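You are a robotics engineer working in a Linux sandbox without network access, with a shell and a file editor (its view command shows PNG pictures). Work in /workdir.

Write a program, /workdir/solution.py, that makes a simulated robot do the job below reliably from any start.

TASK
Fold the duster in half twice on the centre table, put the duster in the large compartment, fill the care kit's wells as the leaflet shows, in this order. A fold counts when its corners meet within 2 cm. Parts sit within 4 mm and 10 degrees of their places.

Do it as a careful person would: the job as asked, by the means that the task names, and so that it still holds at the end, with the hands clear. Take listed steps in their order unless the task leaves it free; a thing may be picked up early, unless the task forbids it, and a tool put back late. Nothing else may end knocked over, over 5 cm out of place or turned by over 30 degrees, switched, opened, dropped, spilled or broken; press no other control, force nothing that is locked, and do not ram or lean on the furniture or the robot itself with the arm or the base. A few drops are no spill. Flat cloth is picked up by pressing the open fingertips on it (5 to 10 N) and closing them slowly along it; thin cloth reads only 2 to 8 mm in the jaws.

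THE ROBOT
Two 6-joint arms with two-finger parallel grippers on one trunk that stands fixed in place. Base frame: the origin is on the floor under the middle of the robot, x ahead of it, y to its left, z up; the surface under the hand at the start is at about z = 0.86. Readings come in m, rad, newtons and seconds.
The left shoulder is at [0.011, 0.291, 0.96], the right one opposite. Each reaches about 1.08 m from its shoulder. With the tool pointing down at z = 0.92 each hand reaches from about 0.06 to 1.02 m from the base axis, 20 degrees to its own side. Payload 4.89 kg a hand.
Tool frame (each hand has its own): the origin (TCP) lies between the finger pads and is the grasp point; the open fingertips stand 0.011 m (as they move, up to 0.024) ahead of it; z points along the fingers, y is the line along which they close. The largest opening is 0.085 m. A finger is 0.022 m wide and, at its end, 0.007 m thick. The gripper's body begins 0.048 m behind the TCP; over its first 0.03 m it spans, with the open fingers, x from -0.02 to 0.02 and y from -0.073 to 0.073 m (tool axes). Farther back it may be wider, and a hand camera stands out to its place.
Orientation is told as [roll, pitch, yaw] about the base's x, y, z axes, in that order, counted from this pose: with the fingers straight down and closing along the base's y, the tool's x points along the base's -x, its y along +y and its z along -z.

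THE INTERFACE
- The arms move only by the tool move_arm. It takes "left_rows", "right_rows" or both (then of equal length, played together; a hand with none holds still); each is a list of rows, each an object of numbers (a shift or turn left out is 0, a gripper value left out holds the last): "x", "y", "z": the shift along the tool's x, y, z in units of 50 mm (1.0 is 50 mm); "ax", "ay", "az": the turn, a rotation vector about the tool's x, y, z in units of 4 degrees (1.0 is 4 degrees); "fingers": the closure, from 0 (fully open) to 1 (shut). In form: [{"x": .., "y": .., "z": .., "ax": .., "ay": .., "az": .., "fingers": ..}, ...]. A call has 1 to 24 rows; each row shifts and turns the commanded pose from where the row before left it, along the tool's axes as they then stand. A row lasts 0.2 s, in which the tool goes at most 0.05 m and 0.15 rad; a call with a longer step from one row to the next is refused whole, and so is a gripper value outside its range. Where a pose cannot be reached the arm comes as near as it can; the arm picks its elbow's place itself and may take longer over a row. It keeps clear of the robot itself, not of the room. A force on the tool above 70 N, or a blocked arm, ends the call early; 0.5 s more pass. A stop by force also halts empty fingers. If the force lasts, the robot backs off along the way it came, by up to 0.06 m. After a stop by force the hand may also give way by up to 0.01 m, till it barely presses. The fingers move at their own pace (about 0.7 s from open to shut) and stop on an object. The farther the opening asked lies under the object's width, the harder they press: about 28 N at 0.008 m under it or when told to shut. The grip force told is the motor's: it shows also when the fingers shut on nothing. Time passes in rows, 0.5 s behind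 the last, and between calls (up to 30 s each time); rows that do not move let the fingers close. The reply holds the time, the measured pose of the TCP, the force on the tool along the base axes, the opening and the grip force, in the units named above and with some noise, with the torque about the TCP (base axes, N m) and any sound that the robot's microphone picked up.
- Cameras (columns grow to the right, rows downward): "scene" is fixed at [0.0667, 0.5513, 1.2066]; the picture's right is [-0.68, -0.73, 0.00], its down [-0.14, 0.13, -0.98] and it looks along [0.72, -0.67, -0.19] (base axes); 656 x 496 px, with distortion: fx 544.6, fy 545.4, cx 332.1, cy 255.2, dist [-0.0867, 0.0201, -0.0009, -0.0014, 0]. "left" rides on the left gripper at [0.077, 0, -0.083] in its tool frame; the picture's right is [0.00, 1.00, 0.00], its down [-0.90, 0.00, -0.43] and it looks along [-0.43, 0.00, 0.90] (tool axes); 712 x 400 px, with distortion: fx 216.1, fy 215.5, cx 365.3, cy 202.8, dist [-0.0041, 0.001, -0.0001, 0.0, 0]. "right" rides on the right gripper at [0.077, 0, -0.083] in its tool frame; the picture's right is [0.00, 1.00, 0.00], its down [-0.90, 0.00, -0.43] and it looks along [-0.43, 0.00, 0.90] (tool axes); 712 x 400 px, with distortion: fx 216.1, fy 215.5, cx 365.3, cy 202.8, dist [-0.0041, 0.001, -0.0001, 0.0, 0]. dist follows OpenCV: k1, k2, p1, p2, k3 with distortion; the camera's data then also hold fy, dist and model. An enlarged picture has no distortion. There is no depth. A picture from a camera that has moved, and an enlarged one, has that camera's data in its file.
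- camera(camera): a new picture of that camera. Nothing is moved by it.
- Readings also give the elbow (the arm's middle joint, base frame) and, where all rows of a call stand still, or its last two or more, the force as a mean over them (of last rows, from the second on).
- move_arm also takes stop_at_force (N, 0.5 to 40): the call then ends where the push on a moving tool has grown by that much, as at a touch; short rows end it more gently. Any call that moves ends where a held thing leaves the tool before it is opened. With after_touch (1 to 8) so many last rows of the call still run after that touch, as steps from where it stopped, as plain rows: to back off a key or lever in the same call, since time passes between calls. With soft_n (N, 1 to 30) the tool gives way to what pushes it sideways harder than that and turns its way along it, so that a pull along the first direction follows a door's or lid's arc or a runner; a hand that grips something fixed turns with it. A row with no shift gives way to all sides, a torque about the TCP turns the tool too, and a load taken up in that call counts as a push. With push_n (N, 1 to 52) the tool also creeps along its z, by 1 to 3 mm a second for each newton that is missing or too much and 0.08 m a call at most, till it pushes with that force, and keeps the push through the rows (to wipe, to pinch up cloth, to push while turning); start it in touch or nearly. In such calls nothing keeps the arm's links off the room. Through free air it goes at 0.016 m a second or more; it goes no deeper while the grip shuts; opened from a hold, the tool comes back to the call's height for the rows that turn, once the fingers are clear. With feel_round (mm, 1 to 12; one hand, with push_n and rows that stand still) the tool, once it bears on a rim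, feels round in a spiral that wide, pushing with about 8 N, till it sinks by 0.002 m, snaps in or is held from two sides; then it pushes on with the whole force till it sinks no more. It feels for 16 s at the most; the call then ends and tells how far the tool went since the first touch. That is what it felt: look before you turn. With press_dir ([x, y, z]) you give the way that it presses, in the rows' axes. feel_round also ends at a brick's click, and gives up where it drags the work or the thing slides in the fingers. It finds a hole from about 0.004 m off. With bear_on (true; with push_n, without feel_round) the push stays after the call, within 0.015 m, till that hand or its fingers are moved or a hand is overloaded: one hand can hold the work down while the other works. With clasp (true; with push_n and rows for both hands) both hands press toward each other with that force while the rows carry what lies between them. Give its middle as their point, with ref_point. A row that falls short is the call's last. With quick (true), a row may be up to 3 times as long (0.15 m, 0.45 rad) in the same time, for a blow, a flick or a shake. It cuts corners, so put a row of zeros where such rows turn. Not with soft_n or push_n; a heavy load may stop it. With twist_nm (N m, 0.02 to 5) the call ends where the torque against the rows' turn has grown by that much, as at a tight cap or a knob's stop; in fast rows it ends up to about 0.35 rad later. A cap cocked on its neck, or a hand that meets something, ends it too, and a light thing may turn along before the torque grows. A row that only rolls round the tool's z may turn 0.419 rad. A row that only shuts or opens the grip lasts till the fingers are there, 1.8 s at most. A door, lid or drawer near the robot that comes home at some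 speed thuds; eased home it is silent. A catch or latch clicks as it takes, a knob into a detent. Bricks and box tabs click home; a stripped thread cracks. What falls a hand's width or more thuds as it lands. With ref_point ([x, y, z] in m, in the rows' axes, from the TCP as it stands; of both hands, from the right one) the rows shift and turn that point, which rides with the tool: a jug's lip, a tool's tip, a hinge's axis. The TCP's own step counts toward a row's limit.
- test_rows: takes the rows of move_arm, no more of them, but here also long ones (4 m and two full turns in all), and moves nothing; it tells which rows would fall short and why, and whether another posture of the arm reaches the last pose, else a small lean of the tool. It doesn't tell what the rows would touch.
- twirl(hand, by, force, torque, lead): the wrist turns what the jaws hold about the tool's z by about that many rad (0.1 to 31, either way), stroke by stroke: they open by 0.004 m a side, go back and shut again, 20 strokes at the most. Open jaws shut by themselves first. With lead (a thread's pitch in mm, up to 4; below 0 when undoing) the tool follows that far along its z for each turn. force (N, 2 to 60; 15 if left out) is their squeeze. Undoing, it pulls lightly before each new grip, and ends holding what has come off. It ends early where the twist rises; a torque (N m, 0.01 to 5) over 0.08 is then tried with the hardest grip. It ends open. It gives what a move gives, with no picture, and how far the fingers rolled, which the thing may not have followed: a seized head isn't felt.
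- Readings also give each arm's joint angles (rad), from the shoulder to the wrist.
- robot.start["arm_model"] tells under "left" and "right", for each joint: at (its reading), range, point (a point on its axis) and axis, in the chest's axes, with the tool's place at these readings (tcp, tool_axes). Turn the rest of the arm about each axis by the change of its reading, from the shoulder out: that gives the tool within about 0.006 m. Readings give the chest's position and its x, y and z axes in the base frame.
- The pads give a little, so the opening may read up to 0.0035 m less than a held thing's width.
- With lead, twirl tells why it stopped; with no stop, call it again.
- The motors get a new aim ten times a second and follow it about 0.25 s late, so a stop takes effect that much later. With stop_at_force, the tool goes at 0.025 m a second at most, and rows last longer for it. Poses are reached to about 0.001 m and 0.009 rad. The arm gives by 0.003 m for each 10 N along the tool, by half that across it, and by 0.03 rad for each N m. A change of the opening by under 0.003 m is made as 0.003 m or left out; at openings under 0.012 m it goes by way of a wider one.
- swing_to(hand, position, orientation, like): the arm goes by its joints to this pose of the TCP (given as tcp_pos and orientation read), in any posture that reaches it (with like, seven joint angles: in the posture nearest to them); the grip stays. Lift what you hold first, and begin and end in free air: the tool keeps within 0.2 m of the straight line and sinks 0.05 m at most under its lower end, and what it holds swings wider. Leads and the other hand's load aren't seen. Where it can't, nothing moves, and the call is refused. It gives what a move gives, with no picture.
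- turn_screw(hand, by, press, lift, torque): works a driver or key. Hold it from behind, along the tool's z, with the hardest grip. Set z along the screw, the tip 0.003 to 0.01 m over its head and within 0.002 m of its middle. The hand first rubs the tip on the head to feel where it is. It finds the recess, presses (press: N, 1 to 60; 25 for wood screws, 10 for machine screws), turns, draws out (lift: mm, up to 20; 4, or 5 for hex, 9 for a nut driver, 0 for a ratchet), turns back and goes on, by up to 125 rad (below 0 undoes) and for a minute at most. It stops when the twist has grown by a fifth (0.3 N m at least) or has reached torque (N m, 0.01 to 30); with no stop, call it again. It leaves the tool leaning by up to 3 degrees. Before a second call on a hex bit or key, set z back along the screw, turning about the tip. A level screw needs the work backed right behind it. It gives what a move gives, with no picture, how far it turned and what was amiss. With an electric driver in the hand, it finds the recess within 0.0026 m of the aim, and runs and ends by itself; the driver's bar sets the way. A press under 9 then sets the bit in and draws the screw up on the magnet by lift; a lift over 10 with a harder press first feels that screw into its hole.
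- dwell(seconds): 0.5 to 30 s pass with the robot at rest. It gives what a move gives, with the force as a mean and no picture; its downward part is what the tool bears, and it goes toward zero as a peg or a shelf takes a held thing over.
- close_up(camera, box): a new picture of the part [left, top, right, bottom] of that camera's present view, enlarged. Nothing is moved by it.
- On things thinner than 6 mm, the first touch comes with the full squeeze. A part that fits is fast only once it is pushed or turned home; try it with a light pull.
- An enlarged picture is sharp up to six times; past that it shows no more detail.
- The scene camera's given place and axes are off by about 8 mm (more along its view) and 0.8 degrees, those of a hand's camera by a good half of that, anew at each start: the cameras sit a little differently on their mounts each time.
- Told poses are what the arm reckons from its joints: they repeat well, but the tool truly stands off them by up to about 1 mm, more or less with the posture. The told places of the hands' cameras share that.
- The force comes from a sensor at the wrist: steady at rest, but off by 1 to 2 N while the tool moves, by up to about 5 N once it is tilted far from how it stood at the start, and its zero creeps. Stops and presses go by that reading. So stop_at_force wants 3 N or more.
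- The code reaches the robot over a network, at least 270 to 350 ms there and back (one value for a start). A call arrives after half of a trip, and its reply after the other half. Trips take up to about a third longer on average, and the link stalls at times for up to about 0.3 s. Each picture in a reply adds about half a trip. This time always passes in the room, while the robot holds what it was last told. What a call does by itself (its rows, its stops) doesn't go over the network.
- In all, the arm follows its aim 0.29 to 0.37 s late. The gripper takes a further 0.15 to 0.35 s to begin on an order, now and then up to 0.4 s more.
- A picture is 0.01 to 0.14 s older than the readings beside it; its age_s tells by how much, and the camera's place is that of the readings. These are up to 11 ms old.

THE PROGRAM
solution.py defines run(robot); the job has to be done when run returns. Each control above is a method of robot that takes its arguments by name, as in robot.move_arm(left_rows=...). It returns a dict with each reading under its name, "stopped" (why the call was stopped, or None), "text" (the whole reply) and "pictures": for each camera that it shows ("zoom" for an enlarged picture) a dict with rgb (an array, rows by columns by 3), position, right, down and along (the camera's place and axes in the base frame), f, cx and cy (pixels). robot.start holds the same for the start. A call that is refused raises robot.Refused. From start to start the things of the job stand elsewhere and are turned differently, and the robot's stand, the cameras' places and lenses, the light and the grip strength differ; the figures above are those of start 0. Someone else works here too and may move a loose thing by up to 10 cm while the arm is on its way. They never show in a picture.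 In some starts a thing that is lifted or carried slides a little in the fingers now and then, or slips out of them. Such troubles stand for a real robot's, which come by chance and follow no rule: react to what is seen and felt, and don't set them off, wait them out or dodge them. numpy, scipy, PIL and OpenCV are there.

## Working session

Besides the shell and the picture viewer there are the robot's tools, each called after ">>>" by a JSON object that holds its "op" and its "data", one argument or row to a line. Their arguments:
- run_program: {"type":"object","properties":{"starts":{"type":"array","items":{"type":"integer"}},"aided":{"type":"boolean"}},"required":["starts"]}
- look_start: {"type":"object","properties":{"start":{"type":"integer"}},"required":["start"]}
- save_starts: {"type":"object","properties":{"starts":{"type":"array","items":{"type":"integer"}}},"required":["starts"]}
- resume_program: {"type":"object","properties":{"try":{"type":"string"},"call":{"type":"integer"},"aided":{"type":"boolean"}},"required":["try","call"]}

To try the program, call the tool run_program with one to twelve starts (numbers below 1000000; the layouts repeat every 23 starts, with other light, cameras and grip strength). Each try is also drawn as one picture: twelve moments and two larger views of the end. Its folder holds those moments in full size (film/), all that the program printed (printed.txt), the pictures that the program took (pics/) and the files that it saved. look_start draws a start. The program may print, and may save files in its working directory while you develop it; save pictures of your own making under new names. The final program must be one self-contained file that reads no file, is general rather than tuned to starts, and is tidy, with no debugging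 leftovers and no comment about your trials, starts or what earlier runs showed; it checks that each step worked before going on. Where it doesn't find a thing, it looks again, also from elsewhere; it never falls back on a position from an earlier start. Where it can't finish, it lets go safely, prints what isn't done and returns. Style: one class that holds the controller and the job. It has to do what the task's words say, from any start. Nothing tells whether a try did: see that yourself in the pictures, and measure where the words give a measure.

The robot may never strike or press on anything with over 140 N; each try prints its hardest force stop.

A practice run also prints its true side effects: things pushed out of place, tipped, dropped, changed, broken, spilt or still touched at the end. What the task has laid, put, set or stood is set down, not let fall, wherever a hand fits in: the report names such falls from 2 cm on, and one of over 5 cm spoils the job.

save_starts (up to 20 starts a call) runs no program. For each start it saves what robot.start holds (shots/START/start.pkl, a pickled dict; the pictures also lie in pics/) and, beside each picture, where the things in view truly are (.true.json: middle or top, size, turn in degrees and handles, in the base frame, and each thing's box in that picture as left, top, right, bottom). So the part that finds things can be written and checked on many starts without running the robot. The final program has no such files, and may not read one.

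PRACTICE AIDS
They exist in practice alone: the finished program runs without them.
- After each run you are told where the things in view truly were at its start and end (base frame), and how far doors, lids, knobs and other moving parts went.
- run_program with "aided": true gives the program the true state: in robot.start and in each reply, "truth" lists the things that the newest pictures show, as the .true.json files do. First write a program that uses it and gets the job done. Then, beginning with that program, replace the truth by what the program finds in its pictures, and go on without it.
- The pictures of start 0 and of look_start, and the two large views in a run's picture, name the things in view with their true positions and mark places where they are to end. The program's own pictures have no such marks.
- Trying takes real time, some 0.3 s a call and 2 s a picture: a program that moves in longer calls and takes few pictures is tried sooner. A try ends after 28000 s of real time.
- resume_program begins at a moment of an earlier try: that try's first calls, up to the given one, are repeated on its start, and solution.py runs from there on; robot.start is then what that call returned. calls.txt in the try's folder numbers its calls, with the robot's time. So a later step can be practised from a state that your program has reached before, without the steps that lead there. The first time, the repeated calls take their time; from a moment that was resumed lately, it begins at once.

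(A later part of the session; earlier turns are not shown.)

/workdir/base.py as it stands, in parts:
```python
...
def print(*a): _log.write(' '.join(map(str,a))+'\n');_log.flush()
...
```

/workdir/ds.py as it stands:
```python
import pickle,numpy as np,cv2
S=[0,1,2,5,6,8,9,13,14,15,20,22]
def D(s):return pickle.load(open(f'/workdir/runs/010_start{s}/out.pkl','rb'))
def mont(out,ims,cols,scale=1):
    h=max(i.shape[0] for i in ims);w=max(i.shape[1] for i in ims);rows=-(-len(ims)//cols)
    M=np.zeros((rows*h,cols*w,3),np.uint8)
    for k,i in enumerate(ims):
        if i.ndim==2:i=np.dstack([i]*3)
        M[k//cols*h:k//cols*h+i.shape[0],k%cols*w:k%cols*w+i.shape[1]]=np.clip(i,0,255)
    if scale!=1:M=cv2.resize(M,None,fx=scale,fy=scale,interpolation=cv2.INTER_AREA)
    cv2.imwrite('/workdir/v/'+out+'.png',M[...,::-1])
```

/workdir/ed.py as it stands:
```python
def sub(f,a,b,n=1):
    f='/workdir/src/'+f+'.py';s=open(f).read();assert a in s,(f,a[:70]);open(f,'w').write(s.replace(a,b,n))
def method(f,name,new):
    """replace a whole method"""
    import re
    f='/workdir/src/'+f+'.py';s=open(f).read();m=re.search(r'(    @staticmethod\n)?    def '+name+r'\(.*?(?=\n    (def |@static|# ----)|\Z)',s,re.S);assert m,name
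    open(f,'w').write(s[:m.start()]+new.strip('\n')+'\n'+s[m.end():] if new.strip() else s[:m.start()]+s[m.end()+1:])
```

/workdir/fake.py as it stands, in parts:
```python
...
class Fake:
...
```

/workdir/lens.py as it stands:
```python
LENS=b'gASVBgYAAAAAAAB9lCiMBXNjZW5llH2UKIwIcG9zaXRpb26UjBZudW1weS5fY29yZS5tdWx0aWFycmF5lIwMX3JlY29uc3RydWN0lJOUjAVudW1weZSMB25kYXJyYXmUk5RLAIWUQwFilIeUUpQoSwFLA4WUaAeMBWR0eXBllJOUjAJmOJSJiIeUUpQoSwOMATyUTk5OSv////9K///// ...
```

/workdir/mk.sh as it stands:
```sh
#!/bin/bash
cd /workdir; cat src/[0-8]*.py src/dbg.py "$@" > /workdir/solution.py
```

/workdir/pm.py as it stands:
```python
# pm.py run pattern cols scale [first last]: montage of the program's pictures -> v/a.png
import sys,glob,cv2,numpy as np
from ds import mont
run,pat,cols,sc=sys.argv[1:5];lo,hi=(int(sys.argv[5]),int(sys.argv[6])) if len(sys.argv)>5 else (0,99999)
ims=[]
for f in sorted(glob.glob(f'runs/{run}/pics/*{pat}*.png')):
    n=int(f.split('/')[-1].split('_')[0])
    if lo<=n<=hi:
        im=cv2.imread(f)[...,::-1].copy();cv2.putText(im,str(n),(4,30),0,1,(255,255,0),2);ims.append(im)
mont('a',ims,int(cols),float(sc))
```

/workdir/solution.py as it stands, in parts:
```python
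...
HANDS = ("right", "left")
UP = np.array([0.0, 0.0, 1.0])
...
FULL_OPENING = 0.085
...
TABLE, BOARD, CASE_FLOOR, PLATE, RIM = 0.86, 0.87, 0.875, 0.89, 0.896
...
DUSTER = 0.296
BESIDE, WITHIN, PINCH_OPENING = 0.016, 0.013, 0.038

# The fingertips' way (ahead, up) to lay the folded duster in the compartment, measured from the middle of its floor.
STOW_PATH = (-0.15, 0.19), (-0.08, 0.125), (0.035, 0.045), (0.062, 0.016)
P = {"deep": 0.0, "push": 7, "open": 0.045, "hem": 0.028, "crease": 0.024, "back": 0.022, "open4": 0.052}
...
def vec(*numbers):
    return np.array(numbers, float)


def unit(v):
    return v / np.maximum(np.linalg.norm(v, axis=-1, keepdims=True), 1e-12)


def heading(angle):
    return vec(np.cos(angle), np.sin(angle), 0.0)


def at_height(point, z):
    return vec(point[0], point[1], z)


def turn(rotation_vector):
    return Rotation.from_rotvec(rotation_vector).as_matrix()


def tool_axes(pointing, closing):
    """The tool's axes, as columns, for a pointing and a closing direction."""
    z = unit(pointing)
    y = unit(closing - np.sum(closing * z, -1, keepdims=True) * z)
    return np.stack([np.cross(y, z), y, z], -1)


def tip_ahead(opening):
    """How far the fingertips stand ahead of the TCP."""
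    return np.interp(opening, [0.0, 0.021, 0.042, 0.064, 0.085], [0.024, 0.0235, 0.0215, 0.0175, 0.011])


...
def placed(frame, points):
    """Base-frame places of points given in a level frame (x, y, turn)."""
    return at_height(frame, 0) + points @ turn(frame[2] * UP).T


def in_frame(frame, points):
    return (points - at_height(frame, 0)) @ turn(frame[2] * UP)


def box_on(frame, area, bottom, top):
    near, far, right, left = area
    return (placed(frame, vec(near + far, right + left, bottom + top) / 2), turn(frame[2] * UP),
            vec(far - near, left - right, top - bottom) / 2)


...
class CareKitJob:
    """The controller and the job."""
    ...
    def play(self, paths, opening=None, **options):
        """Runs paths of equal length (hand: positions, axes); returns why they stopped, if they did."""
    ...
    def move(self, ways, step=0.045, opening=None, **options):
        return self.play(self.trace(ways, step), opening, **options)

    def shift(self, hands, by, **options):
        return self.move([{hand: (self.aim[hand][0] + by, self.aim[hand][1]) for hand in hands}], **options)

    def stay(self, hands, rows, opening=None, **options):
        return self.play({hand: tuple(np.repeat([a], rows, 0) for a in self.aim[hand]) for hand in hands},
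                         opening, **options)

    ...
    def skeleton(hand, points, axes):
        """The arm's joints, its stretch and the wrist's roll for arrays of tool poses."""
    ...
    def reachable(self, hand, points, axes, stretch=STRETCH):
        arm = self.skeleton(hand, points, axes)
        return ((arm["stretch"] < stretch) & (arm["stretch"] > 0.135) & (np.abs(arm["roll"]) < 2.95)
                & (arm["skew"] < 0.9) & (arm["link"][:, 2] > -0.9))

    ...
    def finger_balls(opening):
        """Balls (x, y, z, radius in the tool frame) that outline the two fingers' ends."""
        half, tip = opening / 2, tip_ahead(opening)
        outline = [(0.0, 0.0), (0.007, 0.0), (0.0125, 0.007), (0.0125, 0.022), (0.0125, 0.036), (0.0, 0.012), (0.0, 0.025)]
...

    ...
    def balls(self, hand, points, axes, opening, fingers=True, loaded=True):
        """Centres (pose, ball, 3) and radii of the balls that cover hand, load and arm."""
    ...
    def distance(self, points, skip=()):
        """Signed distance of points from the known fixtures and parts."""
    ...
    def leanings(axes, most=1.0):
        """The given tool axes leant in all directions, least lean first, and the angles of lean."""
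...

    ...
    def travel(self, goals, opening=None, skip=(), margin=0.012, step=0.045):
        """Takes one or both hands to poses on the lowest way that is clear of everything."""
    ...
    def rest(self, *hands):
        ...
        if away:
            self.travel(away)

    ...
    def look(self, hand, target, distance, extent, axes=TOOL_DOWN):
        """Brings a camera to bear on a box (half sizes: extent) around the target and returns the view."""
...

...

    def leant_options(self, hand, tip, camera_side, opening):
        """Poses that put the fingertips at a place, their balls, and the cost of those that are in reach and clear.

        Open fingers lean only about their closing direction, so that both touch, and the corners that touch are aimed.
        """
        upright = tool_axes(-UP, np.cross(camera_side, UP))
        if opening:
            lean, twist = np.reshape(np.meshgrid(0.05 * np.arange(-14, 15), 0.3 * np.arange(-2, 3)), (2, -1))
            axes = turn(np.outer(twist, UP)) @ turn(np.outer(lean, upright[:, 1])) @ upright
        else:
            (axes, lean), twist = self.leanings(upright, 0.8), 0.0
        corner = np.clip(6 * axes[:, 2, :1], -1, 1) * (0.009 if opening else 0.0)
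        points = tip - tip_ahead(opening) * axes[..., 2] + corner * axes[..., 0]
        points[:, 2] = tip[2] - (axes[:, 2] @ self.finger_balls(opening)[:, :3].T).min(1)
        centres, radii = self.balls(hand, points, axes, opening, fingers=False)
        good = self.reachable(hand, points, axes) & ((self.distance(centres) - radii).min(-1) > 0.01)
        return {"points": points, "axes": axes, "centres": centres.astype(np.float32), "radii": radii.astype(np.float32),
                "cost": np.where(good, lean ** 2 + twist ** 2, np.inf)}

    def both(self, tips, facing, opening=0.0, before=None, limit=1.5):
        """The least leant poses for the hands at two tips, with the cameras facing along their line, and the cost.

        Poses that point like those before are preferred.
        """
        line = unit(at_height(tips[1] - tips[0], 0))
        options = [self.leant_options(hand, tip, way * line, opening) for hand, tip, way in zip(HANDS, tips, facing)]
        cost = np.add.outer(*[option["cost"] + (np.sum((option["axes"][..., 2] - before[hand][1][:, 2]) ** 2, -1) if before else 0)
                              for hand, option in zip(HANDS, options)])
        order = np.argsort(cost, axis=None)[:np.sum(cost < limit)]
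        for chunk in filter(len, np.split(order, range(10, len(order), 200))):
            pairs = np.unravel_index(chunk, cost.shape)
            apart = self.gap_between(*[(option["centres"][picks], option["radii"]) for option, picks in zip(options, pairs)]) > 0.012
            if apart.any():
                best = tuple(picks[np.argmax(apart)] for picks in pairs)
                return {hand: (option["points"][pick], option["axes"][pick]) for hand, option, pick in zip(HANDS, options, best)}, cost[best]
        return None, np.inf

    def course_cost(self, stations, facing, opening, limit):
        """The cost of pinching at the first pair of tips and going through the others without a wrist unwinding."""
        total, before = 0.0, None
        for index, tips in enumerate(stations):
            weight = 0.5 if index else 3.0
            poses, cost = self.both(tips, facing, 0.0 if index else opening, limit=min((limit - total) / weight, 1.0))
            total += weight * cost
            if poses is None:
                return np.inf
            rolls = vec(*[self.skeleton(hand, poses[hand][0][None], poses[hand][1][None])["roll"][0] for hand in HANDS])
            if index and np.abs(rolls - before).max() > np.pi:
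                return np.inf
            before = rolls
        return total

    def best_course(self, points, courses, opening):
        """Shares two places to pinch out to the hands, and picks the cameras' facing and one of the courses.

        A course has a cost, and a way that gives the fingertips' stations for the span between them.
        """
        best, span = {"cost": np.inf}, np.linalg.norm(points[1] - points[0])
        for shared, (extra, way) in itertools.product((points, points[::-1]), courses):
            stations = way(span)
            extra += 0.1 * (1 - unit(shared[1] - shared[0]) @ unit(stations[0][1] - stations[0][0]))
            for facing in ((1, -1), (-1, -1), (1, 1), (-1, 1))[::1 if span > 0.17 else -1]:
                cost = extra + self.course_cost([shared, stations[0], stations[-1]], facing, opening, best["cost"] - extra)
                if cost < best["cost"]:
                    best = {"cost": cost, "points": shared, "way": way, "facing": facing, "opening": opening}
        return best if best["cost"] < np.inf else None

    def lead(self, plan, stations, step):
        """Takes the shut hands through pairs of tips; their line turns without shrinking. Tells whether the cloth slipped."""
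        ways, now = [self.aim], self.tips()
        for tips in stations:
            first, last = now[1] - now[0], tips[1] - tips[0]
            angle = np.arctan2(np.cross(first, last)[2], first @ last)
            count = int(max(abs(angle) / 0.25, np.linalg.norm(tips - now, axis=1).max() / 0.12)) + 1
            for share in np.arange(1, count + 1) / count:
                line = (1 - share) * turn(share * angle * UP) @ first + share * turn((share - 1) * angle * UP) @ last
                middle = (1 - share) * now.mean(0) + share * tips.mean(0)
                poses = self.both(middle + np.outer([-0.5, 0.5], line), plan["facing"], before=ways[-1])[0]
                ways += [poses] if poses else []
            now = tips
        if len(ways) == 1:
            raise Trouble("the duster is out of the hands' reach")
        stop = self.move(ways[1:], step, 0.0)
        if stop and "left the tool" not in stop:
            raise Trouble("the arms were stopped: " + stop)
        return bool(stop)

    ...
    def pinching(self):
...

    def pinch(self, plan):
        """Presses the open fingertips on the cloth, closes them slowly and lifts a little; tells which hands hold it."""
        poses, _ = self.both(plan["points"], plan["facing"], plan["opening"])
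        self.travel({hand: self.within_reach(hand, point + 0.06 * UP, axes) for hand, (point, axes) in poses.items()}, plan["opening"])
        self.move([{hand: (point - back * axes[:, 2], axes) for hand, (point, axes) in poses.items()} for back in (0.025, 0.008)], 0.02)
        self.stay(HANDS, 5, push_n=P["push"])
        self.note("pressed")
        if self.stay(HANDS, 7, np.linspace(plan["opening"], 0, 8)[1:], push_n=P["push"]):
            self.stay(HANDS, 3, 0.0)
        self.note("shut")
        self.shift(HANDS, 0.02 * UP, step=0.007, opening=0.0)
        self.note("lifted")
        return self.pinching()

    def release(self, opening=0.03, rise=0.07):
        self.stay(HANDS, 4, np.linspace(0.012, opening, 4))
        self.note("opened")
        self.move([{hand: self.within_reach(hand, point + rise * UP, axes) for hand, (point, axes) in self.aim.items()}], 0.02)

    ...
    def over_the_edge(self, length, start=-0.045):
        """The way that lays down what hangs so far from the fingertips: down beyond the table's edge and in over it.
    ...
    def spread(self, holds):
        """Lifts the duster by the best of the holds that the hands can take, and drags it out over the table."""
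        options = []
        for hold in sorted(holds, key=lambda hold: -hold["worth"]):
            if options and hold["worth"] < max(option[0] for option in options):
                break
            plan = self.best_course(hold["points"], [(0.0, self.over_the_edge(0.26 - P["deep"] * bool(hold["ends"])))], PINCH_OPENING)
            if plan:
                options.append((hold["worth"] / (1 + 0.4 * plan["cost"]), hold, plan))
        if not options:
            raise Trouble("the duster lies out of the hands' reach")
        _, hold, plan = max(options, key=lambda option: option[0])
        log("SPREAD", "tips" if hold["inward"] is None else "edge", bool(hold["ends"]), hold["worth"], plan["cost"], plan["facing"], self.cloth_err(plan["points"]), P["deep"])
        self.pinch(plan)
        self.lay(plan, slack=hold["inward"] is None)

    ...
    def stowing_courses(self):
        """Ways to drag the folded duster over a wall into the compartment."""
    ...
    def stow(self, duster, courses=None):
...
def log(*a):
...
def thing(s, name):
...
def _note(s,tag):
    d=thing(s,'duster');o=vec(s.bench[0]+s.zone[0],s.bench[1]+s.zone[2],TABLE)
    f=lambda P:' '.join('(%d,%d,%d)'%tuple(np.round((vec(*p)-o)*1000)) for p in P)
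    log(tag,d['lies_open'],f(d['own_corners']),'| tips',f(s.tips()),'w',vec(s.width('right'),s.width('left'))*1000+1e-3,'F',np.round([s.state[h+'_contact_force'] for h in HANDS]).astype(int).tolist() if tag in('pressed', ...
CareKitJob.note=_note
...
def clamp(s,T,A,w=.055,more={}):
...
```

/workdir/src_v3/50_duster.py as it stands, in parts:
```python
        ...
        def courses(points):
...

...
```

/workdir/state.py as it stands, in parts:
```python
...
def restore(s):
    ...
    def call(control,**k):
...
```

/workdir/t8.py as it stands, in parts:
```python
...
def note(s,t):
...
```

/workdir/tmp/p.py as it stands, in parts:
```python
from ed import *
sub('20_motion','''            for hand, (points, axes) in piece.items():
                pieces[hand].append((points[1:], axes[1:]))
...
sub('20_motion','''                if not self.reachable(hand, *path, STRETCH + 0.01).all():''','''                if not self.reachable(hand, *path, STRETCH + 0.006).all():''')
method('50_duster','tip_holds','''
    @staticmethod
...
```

View /workdir/v/a.png

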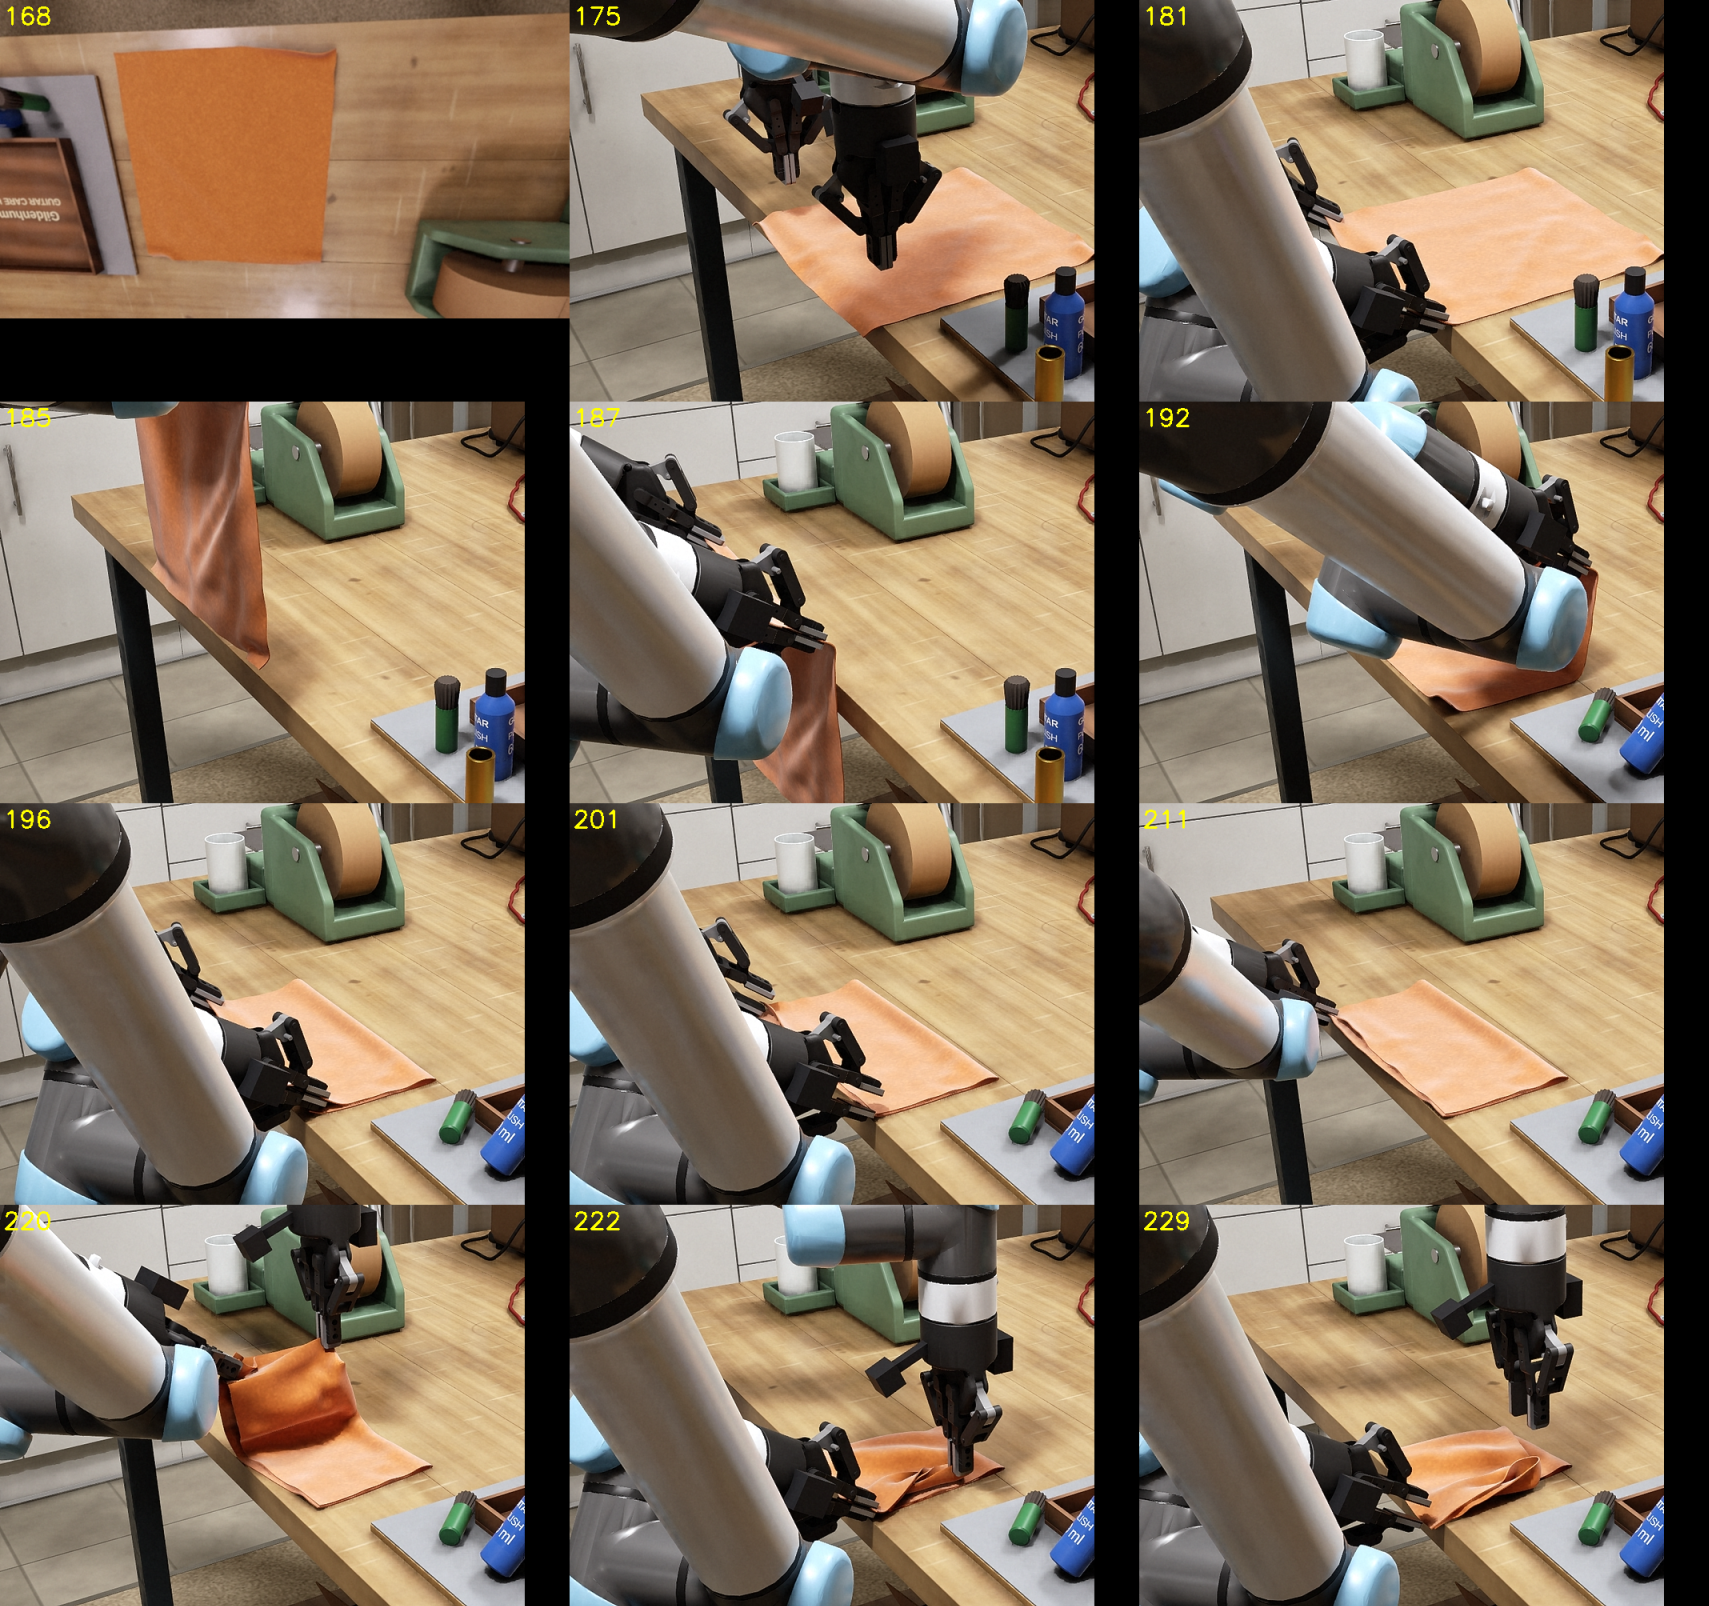

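```bash
cd /workdir && cp -r src src_v4
cat > tmp/a.py <<'E'
from ed import *
sub('20_motion','> 0.135)','> 0.175)')
sub('00_head','BESIDE, WITHIN, PINCH_OPENING = 0.016, 0.013, 0.038\n','''BESIDE, WITHIN = 0.016, 0.013
OPENING = {"pinch": 0.038, "clamp": 0.056, "shut": 0.0}
OVERHANG = 0.021
''')
sub('00_head','''STOW_PATH = (-0.15, 0.19), (-0.08, 0.125), (0.035, 0.045), (0.062, 0.016)''','''STOW_PATH = (-0.09, 0.18), (-0.09, 0.135), (0.0, 0.06), (0.05, 0.02), (0.06, 0.012)''')
method('50_duster','leant_options','''
    def leant_options(self, hand, tip, camera_side, grip, lean):
        """Poses that put the fingertips at a place, their balls, and the cost of those that are in reach and clear.

        For a pinch they lean only about their closing direction, so that both touch, and the corners that touch are aimed.
        """
        wanted = turn(lean) @ tool_axes(-UP, np.cross(camera_side, UP))
        if grip == "pinch":
            off, twist = np.reshape(np.meshgrid(0.05 * np.arange(-14, 15), 0.3 * np.arange(-2, 3)), (2, -1))
            axes = turn(np.outer(twist, UP)) @ turn(np.outer(off, wanted[:, 1])) @ wanted
        elif grip == "clamp":
            off, twist = np.reshape(np.meshgrid(0.1 * np.arange(-2, 2), 0.1 * np.arange(-2, 3)), (2, -1))
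            axes = turn(np.outer(twist, UP)) @ turn(np.outer(0.8 + off, np.cross(heading(self.bench[2]), UP))) @ turn(-lean) @ wanted
        else:
            (axes, off), twist = self.leanings(wanted, 0.8), 0.0
        opening = OPENING[grip] * (grip == "pinch")
        points = tip - tip_ahead(opening) * axes[..., 2] + np.clip(6 * axes[:, 2, :1], -1, 1) * 0.009 * (grip == "pinch") * axes[..., 0]
        if grip != "clamp":
            points[:, 2] = tip[2] - (axes[:, 2] @ self.finger_balls(opening)[:, :3].T).min(1)
        centres, radii = self.balls(hand, points, axes, opening, fingers=False)
        good = self.reachable(hand, points, axes) & ((self.distance(centres) - radii).min(-1) > 0.01)
        if grip == "clamp":
            good &= self.reachable(hand, points - 0.015 * heading(self.bench[2]), axes)
        return {"points": points, "axes": axes, "centres": centres.astype(np.float32), "radii": radii.astype(np.float32),
                "cost": np.where(good, off ** 2 + twist ** 2, np.inf)}
''')
sub('50_duster','def both(self, tips, facing, opening=0.0, before=None, limit=1.5):','def both(self, tips, plan, grip="shut", before=None, limit=1.5):')
sub('50_duster','''        options = [self.leant_options(hand, tip, way * line, opening) for hand, tip, way in zip(HANDS, tips, facing)]''','''        lean = -plan["lean"] * line
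        options = [self.leant_options(hand, tip, way * line, grip, lean) for hand, tip, way in zip(HANDS, tips, plan["facing"])]''')
method('50_duster','course_cost','''
    def course_cost(self, plan, stations, limit):
        """The cost of gripping at a plan's places and going through the stations without a wrist unwinding."""
        total, before = 0.0, None
        for index, tips in enumerate([plan["points"], *stations]):
            weight = 1 / len(stations) if index else 3.0
            poses, cost = self.both(tips, plan, "shut" if index else plan["grip"], limit=min((limit - total) / weight, 1.0))
            total += weight * cost
            if poses is None:
                return np.inf
            rolls = vec(*[self.skeleton(hand, poses[hand][0][None], poses[hand][1][None])["roll"][0] for hand in HANDS])
            if index and np.abs(rolls - before).max() > np.pi:
                return np.inf
            before = rolls
        return total
''')
method('50_duster','best_course','''
    def best_course(self, points, courses, grip):
        """Shares two places to grip out to the hands, and picks the cameras' facing and one of the courses.

        A course has a cost, and a way that gives the fingertips' stations for the span between them.
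        """
        best, span = {"cost": np.inf}, np.linalg.norm(points[1] - points[0])
        for shared, (extra, way) in itertools.product((points, points[::-1])[:1 + (grip == "pinch")], courses):
            stations = way(span)
            extra += 0.1 * (1 - unit(shared[1] - shared[0]) @ unit(stations[0][1] - stations[0][0]))
            for facing in ((1, -1), (-1, -1), (1, 1), (-1, 1))[::1 if span > 0.17 else -1]:
                plan = {"points": shared, "way": way, "facing": facing, "grip": grip, "lean": P["lean"] * (grip == "clamp")}
                plan["cost"] = extra + self.course_cost(plan, stations if grip == "clamp" else [stations[0], stations[-1]], best["cost"] - extra)
                best = plan if plan["cost"] < best["cost"] else best
        return best if best["cost"] < np.inf else None
''')
sub('50_duster','plan["facing"], before=ways[-1])[0]','plan, before=ways[-1])[0]')
sub('50_duster','poses, _ = self.both(plan["points"], plan["facing"], plan["opening"])','poses, _ = self.both(plan["points"], plan, "pinch")')
sub('50_duster','plan["opening"]','OPENING["pinch"]',5)
sub('50_duster','''bool(hold["ends"])))], PINCH_OPENING)''','''bool(hold["ends"])))], "pinch")''')
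sub('00_head','P = {','P = {"lean": 0.25, "slide": 6, ')
sub('50_duster','''    def release(self''','''    def clamp(self, plan):
        """Takes what juts over the table's edge by its faces: a finger rises under it and the other shuts on that one."""
        poses, _ = self.both(plan["points"], plan, "clamp")

        def jaws(opening, back=0.0, down=0.0):
            offset = (tip_ahead(0) - tip_ahead(opening)), -back * heading(self.bench[2]) - down * UP
            return {hand: (point + offset[0] * axes[:, 2] + opening / 2 * np.sign(axes[2, 1]) * axes[:, 1] + offset[1], axes)
                    for hand, (point, axes) in poses.items()}

        wide = OPENING["clamp"]
        self.travel(jaws(wide, 0.028, -0.02), wide)
        self.move([jaws(wide, 0.028, 0.019), jaws(wide, 0.0, 0.019), jaws(wide)], 0.008)
        self.note("under")
        openings = np.append(np.linspace(wide, 0, 8)[1:], [0, 0])
        self.play({hand: tuple(map(np.array, zip(*[jaws(opening)[hand] for opening in openings]))) for hand in HANDS}, openings)
        self.note("clamped")
        return self.pinching()

    def slide(self, border, spot, line, angle, near, right):
        """Presses the left hand's open fingertips on the flat duster, along a line, and turns and shifts it on the table.

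        All is given in the board's frame; the outline's nearest and rightmost points end at near and right.
        """
        shares = np.linspace(0, 1, int(abs(angle) / 0.06) + 2)
        reach = np.array([((border - spot) @ turn(share * angle * UP).T).min(0) for share in shares])
        first = border.min(0)
        turning = vec(max(first[0], self.zone[0] + 0.005) if abs(angle) > 0.3 else first[0], first[1], 0)
        spots = np.vstack([spot, turning + np.outer(shares, vec(0, right - first[1], 0)) - reach, vec(near, right, 0) - reach[-1]])
        spots[:, 2] = TABLE + 0.003 + tip_ahead(FULL_OPENING)
        points, angles = placed(self.bench, spots), self.bench[2] + angle * np.concatenate([[0], shares, [1]])
        options = [turn(np.outer(angles, UP)) @ tool_axes(-UP, way * line) for way in (1, -1)]
        axes = min(options, key=lambda axes: np.abs(np.unwrap(self.skeleton("left", points, axes)["roll"])).max())
        self.travel({"left": (points[0] + 0.04 * UP, axes[0])}, FULL_OPENING)
        self.move([{"left": (points[0] + 0.006 * UP, axes[0])}], 0.02)
        self.stay(["left"], 5, push_n=P["slide"])
        self.note("pressed")
        points[:, 2] = self.aim["left"][0][2]
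        self.move([{"left": pose} for pose in zip(points[1:], axes[1:])], 0.01, push_n=P["slide"])
        self.note("down")
        self.shift(["left"], 0.04 * UP, step=0.02)

    def release(self''')
E
PYTHONPATH=.:$PYTHONPATH python3 tmp/a.py
cat > e14.py <<'E'
def O(s):return vec(s.zone[0],s.zone[2],TABLE)
def C(s):return in_frame(s.bench,np.array(thing(s,'duster')['own_corners']))-O(s)
def W(s,p):return placed(s.bench,np.array(p,float)+O(s))
def shot(s,*cams):
    for c in cams:
        if c=='scene':
            L=s.lens['scene'];A=np.column_stack([L['right'],L['down'],L['along']]);p=(W(s,(0.1,.12,.03))-L['position'])@A;u=p[:2]/p[2]*L['f']+(L['cx'],L['cy'])
            s.call('close_up',camera='scene',box=[int(max(u[0]-150,0)),int(max(u[1]-110,0)),int(u[0]+150),int(min(u[1]+100,495))])
        else:s.call('camera',camera=c)
def present(s,a,b,depth,at,right=.045,along=True):
    "a,b: corners that become near right / near left"
    e=unit(at_height(b-a,0));n=np.cross(e,UP);ang=-np.arctan2(n[1],n[0]);R=np.array([a,b,b+depth*n,a+depth*n])+O(s)
    s.slide(R,(a+b)/2+at*n+O(s),e if along else n,ang,s.zone[0]-OVERHANG,s.zone[2]+right);s.note('slid')
def take(s,a,b,way):
    T=np.array([(-.004,a[1]+.013,.003),(-.004,b[1]-.013,.003)]);plan=s.best_course(W(s,T),[(0.,w) for w in way] if callable(way[0]) else way,'clamp');log('plan',plan['cost'],plan['facing'])
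    s.clamp(plan);return plan,T-[a,b]
def fold(s,a,b,length,far):
    def way(span):
        st=s.over_the_edge(length)(span);return st[:3]+[st[3]+vec(.02,0,.005)]
    plan,off=take(s,a,b,[way]);span=s.span()-.001;st=way(span)
    s.lead(plan,[s.tips()+vec(0,0,.6*length)],.025);s.lead(plan,st[:1],.03);s.note('hang');s.lead(plan,st[1:],.018);s.note('down')
    s.lead(plan,[st[-1]+vec(-length/2,0,.43*length-.03)],.018);s.note('apex');shot(s,'right','left')
    f=far(C(s));e=unit(at_height(f[1]-f[0],0));n=np.cross(e,UP);m=at_height(f.mean(0),0)+e*off[:,1].mean()
    end=np.array([m+k*span/2*e+(o[0]+P.get('bias',.008))*n for k,o in zip((-1,1),off)])
    s.lead(plan,[W(s,end+.025*n+.025*UP),W(s,end+.007*UP)],.012);s.note('down');shot(s,'scene')
    s.release(.02,.05);s.note('free');shot(s,'scene')
@guarded
def run(robot):
    s=CareKitJob(robot);LIMIT[0]=300;restore(s);s.lens=pickle.loads(base64.b64decode(LENS));robot.start['pictures']=s.lens
    s.fixtures['table']=[box_on(s.bench,(s.zone[0],1,-2,2),0,TABLE)]
    s.call('dwell',seconds=.5);s.note('start')
    c=C(s);near=np.argsort(c[:,0])[:2];near=near[np.argsort(c[near,1])];far=[i for i in np.argsort(c[:,1]) if i not in near]
    present(s,*c[near],.29,.07);shot(s,'scene')
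    fold(s,*C(s)[near],.28,lambda c:c[far]);c=C(s);log('FOLD1',(c[near]-c[far])*1000)
    Lf=lambda c:(c[near[1]]+c[far[1]])/2;Rf=lambda c:(c[near[0]]+c[far[0]])/2
    s.rest('right');e=unit(at_height(Lf(c)-Rf(c),0));n=np.cross(e,UP)
    present(s,Lf(c),Lf(c)+.148*n,.292,.146,along=False);shot(s,'scene');c=C(s);log('TURNED',(c[near]-c[far])*1000)
    n=unit(at_height(Rf(c)-Lf(c),0));e=np.cross(UP,n)
    fold(s,Lf(c),Lf(c)+.148*e,.28,lambda c:np.array([Rf(c),Rf(c)+.148*unit(np.diff(in_frame(s.bench,s.tips()),axis=0)[0]*vec(1,1,0))]));c=C(s);log('FOLD2',(c-c.mean(0))*1000)
    s.rest('right');m=c.mean(0);present(s,m,m+vec(0,.148,0),.148,.06);shot(s,'scene');c=C(s);log('SLID',(c-c.mean(0))*1000);m=c.mean(0)
    plan,off=take(s,m,m+vec(0,.148,0),list(s.stowing_courses()));st=plan['way'](s.span()-.001);log('stow',st[0],st[-1])
    s.lead(plan,[s.tips()+vec(0,0,.1),s.tips()+vec(.1,0,.19),st[0]],.025);s.note('hang');s.lead(plan,st[1:],.012);s.note('down');s.release(.02,.06);s.note('free')
    c=C(s);log('STOWED',(c-c.mean(0))*1000,in_frame(s.case,W(s,c.mean(0))));s.rest('left');s.look('right',placed(s.case,vec(0,.06,CASE_FLOOR)),.3,vec(.13,.13,0));s.note('END')
E
./mk.sh state.py lens.py e14.py; cat > tmp/a.py <<'E'
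import solution,fake,sys
from solution import *
F=fake.Fake(21);F.start['time_s']=326.8;F.st['time_s']=326.8
d=[t for t in F.start['truth'] if t['name']=='duster'][0];d['own_corners']=[[0.821, 0.326, 0.861], [0.821, 0.038, 0.861], [0.529, 0.029, 0.855], [0.529, 0.322, 0.856]]
F.st['truth']=F.start['truth']
solution.run(F);print('\n'.join(l[:13]+l[l.find('|'):] if '|' in l else l for l in open('log.txt').read().split('\n')))
E
cd tmp; PYTHONPATH=..:$PYTHONPATH python3 a.py
```

```text
 327 start 0.| tips (-71,-296,285) (-9,152,257) w [85.1, 85.1] F 
 327 pressed | tips (-71,-296,285) (51,174,-4) w [85.1, 85.0] F [[0, 0, 0], [0, 0, 0]]
 327 down 0.1| tips (-71,-296,285) (52,193,-4) w [85.1, 85.0] F [[0, 0, 0], [0, 0, 0]]
 327 slid 0.1| tips (-71,-296,285) (52,193,36) w [85.1, 85.0] F 
 327 plan -0.0 (1, -1)
 327 under 0.| tips (21,40,20) (22,307,20) w [56.0, 56.0] F 
 327 clamped | tips (-2,40,3) (-1,307,3) w [2.0, 2.0] F 
 327 hang 0.1| tips (-43,57,332) (-42,323,332) w [2.0, 2.0] F 
 327 down 0.1| tips (302,55,32) (303,321,32) w [2.0, 2.0] F [[0, 0, 0], [0, 0, 0]]
 327 apex 0.1| tips (162,55,122) (163,321,122) w [2.0, 2.0] F 
 327 down 0.1| tips (298,47,9) (299,313,10) w [2.0, 2.0] F [[0, 0, 0], [0, 0, 0]]
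 327 opened 0| tips (298,47,9) (299,313,10) w [20.0, 20.0] F 
 327 free 0.1| tips (298,47,59) (299,313,60) w [20.0, 20.0] F 
 327 FOLD1 [[-291.9, -10.9, -6.0], [-292.0, -5.9, -5.0]]
 327 pressed | tips (-98,-362,286) (201,176,-4) w [20.0, 85.0] F [[0, 0, 0], [0, 0, 0]]
 327 down 0.1| tips (-98,-362,286) (127,120,-4) w [20.0, 85.0] F [[0, 0, 0], [0, 0, 0]]
 327 slid 0.1| tips (-98,-362,286) (127,120,36) w [20.0, 85.0] F 
 327 TURNED [[-291.9, -10.9, -6.0], [-292.0, -5.9, -5.0]]
^^^^^^^^^^^^^^^^^^^^^^^^^^^^^^^^^^^^^^^^^^^^^^^^^^^^^^^^^^^^^^^^^^^^^^^^^^^^^^^^^^^^^^^^^^^
  File "/workdir/solution.py", line 1881, in fold
    plan,off=take(s,a,b,[way]);span=s.span()-.001;st=way(span)
             ~~~~^^^^^^^^^^^^^
  File "/workdir/solution.py", line 1876, in take
    T=np.array([(-.004,a[1]+.013,.003),(-.004,b[1]-.013,.003)]);plan=s.best_course(W(s,T),[(0.,w) for w in way] if callable(way[0]) else way,'clamp');log('plan',plan['cost'],plan['facing'])
                                                                                                                                                                 ~~~~^^^^^^^^
TypeError: 'NoneType' object is not subscriptable
```

>>> {"op": "resume_program", "data": {
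  "try": "018_start21",
  "call": 132,
  "aided": true
}}

```text
start 21: the program ran to its end; ended at 495 s after 64 calls; force stops 0; side effects: none; picture: runs/021_start21/film.png
truly, at the start (base frame, m): duster middle [0.706, 0.252, 0.882], its own corners [[0.671, 0.142, 0.861], [0.744, 0.218, 0.861], [0.753, 0.353, 0.861], [0.657, 0.2, 0.861]], 18% lying open; centre table top [1.015, 0.1, 0.86], turned 90.0 degrees; large compartment top [0.779, -0.161, 0.875], turned -90.0 degrees; polish bottle middle [0.598, -0.014, 0.92], turned 68.0 degrees; fret oil bottle middle [0.714, -0.018, 0.911], turned -43.0 degrees; dusting brush middle [0.63, -0.083, 0.906], turned 53.0 degrees; guitar slide middle [0.598, -0.182, 0.899], turned -8.0 degrees; bridge pin tube middle [0.57, -0.293, 0.871], turned 90.0 degrees; lube stick middle [0.642, -0.34, 0.893], turned 75.0 degrees; pick tin middle [0.712, -0.432, 0.887], turned 6.0 degrees; wax pot middle [0.615, -0.435, 0.888], turned 83.0 degrees; packing work board middle [0.745, -0.22, 0.865], turned -90.0 degrees; care kit case middle [0.779, -0.22, 0.883], turned -90.0 degrees
truly, at the end (base frame, m): duster middle [0.805, -0.162, 0.88], its own corners [[0.871, -0.24, 0.878], [0.868, -0.233, 0.891], [0.852, -0.245, 0.888], [0.873, -0.236, 0.879]], 26% lying open; centre table top [1.015, 0.1, 0.86], turned 90.0 degrees; large compartment top [0.779, -0.161, 0.875], turned -90.0 degrees; polish bottle middle [0.643, -0.138, 0.92], turned 68.0 degrees; fret oil bottle middle [0.643, -0.245, 0.911], turned -63.0 degrees; dusting brush middle [0.63, -0.083, 0.906], turned 53.0 degrees; guitar slide middle [0.598, -0.182, 0.899], turned -8.0 degrees; bridge pin tube middle [0.57, -0.293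, 0.871], turned 90.0 degrees; lube stick middle [0.642, -0.34, 0.893], turned 75.0 degrees; pick tin middle [0.712, -0.432, 0.887], turned 6.0 degrees; wax pot middle [0.615, -0.435, 0.888], turned 83.0 degrees; care kit case middle [0.779, -0.22, 0.883], turned -90.0 degrees; packing work board middle [0.745, -0.22, 0.865], turned -90.0 degrees; guitar lead middle [1.122, -0.127, 0.876]; care kit leaflet middle [1.164, 0.072, 0.993], turned -90.0 degrees
truly, parts that move: gummed tape dispenser lever turns from 0 (shut) to 40 (open) degrees: -0 at the start, -0 to -0 on the way, -0 at the end; guitar g tuning peg turns from -360 (shut) to 360 (open) degrees: 0 at the start, 0 to 0 on the way, 0 at the end; guitar high e string slides from 0 (shut) to 4 (open) mm: -0 at the start, -0 to -0 on the way, -0 at the end
```

```bash
cd /workdir && d=$(ls -d runs/*|tail -1) && echo $d && cut -c1-170 $d/log.txt; python3 pm.py ${d#runs/} zoom 3 0.6 170 999
```

```text
runs/021_start21
 328 start 0.97 (314,321,1) (311,32,1) (24,28,1) (29,319,8) | tips (-98,-360,289) (204,274,367) w [85.1, 85.1] F 
 334 pressed 0.97 (314,321,1) (311,32,1) (24,28,1) (29,319,8) | tips (-98,-360,289) (98,174,-12) w [85.1, 85.8] F [[1, 0, 0], [-1, 0, 8]]
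 337 down 0.99 (276,338,1) (274,52,1) (-17,44,-5) (-17,338,-1) | tips (-98,-360,289) (52,192,-11) w [85.1, 85.1] F [[0, 0, 0], [2, 0, 6]]
 338 slid 1.0 (275,338,1) (273,52,1) (-18,44,-5) (-17,338,-2) | tips (-98,-360,289) (51,192,26) w [85.1, 85.1] F 
 338 plan 0.0 (1, -1)
 347 under 0.99 (275,338,1) (273,52,1) (-15,46,18) (-12,334,22) | tips (21,57,19) (22,325,19) w [56.3, 56.0] F 
 350 clamped 0.99 (270,340,1) (268,51,1) (-18,47,21) (-18,333,21) | tips (-2,57,6) (-1,325,5) w [1.9, 1.9] F 
 355 hang 0.12 (-47,344,59) (-46,53,61) (-48,47,352) (-49,331,354) | tips (-43,57,331) (-43,323,332) w [1.9, 1.9] F 
 364 down 0.92 (42,340,10) (46,49,12) (297,44,51) (297,330,54) | tips (302,54,31) (303,322,32) w [1.9, 1.9] F [[1, 0, 1], [-1, 0, 0]]
 367 apex 0.53 (42,339,10) (46,49,12) (157,45,142) (157,329,144) | tips (163,55,122) (163,322,122) w [1.9, 1.9] F 
 372 down 0.52 (31,341,11) (44,48,12) (65,52,30) (60,336,31) | tips (70,61,9) (66,329,9) w [1.9, 1.9] F [[2, 0, 4], [0, -1, 2]]
 375 opened 0.52 (30,341,11) (44,48,11) (57,53,31) (52,336,25) | tips (70,61,8) (66,329,9) w [19.8, 19.8] F 
 377 free 0.52 (31,341,11) (42,48,9) (44,50,9) (42,339,9) | tips (70,61,57) (66,328,59) w [19.8, 19.8] F 
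 377 FOLD1 [[2.0, 2.0, 0.0], [11.0, -1.9, -2.0]]
 389 pressed 0.52 (31,341,11) (42,48,9) (44,50,9) (42,339,9) | tips (-98,-361,285) (114,196,-11) w [19.8, 85.8] F [[1, 0, 0], [-2, 1, 9]]
 397 down 0.51 (-18,39,-7) (272,42,10) (271,45,10) (-19,54,7) | tips (-98,-361,285) (127,120,-11) w [19.8, 85.8] F [[1, 0, 0], [1, 0, 5]]
 399 slid 0.52 (-19,39,-9) (272,42,9) (271,45,10) (-20,54,6) | tips (-98,-361,285) (127,120,26) w [19.8, 85.1] F 
 399 TURNED [[-1.0, 3.0, 1.0], [-1.1, 15.0, 15.0]]
 399 plan 0.08 (-1, 1)
 410 under 0.5 (-13,42,17) (272,42,9) (271,45,10) (-7,59,36) | tips (21,62,19) (21,180,20) w [56.0, 56.3] F 
 413 clamped 0.49 (-25,47,19) (263,44,10) (262,46,10) (-24,60,21) | tips (-2,60,2) (-2,182,6) w [10.9, 2.9] F 
 418 hang 0.06 (-51,45,355) (-44,40,67) (-22,41,64) (-53,56,359) | tips (-43,56,331) (-40,176,331) w [3.5, 2.6] F 
 428 down 0.45 (293,43,55) (51,68,2) (52,55,1) (291,55,59) | tips (301,55,32) (302,176,32) w [3.5, 2.6] F [[1, 0, 1], [-1, -1, 1]]
 431 apex 0.27 (153,44,146) (50,68,2) (52,55,1) (151,55,150) | tips (161,55,122) (162,176,123) w [3.5, 2.6] F 
 435 down 0.27 (68,65,33) (45,63,2) (50,52,1) (66,76,37) | tips (76,76,9) (77,196,10) w [3.5, 2.6] F [[1, 0, 1], [0, -1, 2]]
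 439 opened 0.27 (66,66,32) (44,62,2) (50,52,1) (58,73,32) | tips (76,76,9) (76,197,10) w [20.5, 19.5] F 
 440 free 0.27 (55,65,25) (45,62,1) (50,52,1) (54,68,24) | tips (76,76,58) (76,197,59) w [20.8, 19.5] F 
 440 FOLD2 [[4.0, 3.3, 12.3], [-6.0, 0.2, -11.8], [-0.9, -9.8, -11.8], [3.0, 6.3, 11.3]]
 452 pressed 0.27 (55,66,25) (45,62,1) (50,52,1) (55,68,24) | tips (-98,-361,285) (111,135,-9) w [20.8, 85.1] F [[0, 0, 0], [0, 0, 5]]
 455 down 0.27 (-14,48,22) (-23,45,-2) (-16,35,-5) (-15,51,21) | tips (-98,-361,285) (42,120,-9) w [20.8, 85.8] F [[0, 0, 0], [2, 0, 6]]
 456 slid 0.26 (-17,46,17) (-22,45,-5) (-16,35,-7) (-16,49,17) | tips (-98,-361,285) (41,120,28) w [20.8, 85.1] F 
 456 SLID [[0.7, 2.3, 11.8], [-4.3, 1.2, -10.3], [1.8, -8.7, -13.3], [1.7, 5.3, 11.8]]
 456 plan 0.08 (-1, 1)
 465 under 0.25 (-3,46,28) (-14,45,15) (-10,37,12) (-6,50,26) | tips (21,60,18) (21,177,19) w [57.0, 56.0] F 
 468 clamped 0.24 (-14,43,16) (-19,50,19) (-12,38,14) (-15,48,20) | tips (-2,59,5) (-2,179,6) w [6.1, 5.8] F 
 468 stow [[0.69, -0.22, 1.055], [0.69, -0.101, 1.055]] [[0.84, -0.221, 0.887], [0.84, -0.102, 0.887]]
 473 hang 0.07 (136,-238,214) (134,-231,219) (136,-242,209) (137,-233,215) | tips (142,-222,197) (144,-104,192) w [4.5, 4.5] F 
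 479 down 0.21 (286,-239,46) (283,-232,51) (285,-244,41) (287,-234,47) | tips (291,-224,29) (291,-103,33) w [4.5, 5.8] F [[1, 0, 1], [-3, -2, 5]]
 483 opened 0.23 (293,-239,48) (287,-230,53) (290,-245,41) (294,-233,48) | tips (291,-224,29) (290,-103,34) w [20.5, 19.8] F 
 485 free 0.26 (323,-242,18) (320,-235,31) (304,-247,28) (325,-238,19) | tips (292,-224,89) (292,-103,91) w [20.5, 19.8] F 
 485 STOWED [[5.0, -1.5, -6.0], [2.0, 5.5, 7.0], [-14.0, -6.6, 4.0], [7.0, 2.5, -5.0]] [0.086, -0.018, 0.884]
 494 END 0.26 (323,-242,18) (320,-235,31) (304,-247,28) (325,-238,19) | tips (264,-163,203) (-99,358,282) w [85.1, 19.8] F 
```

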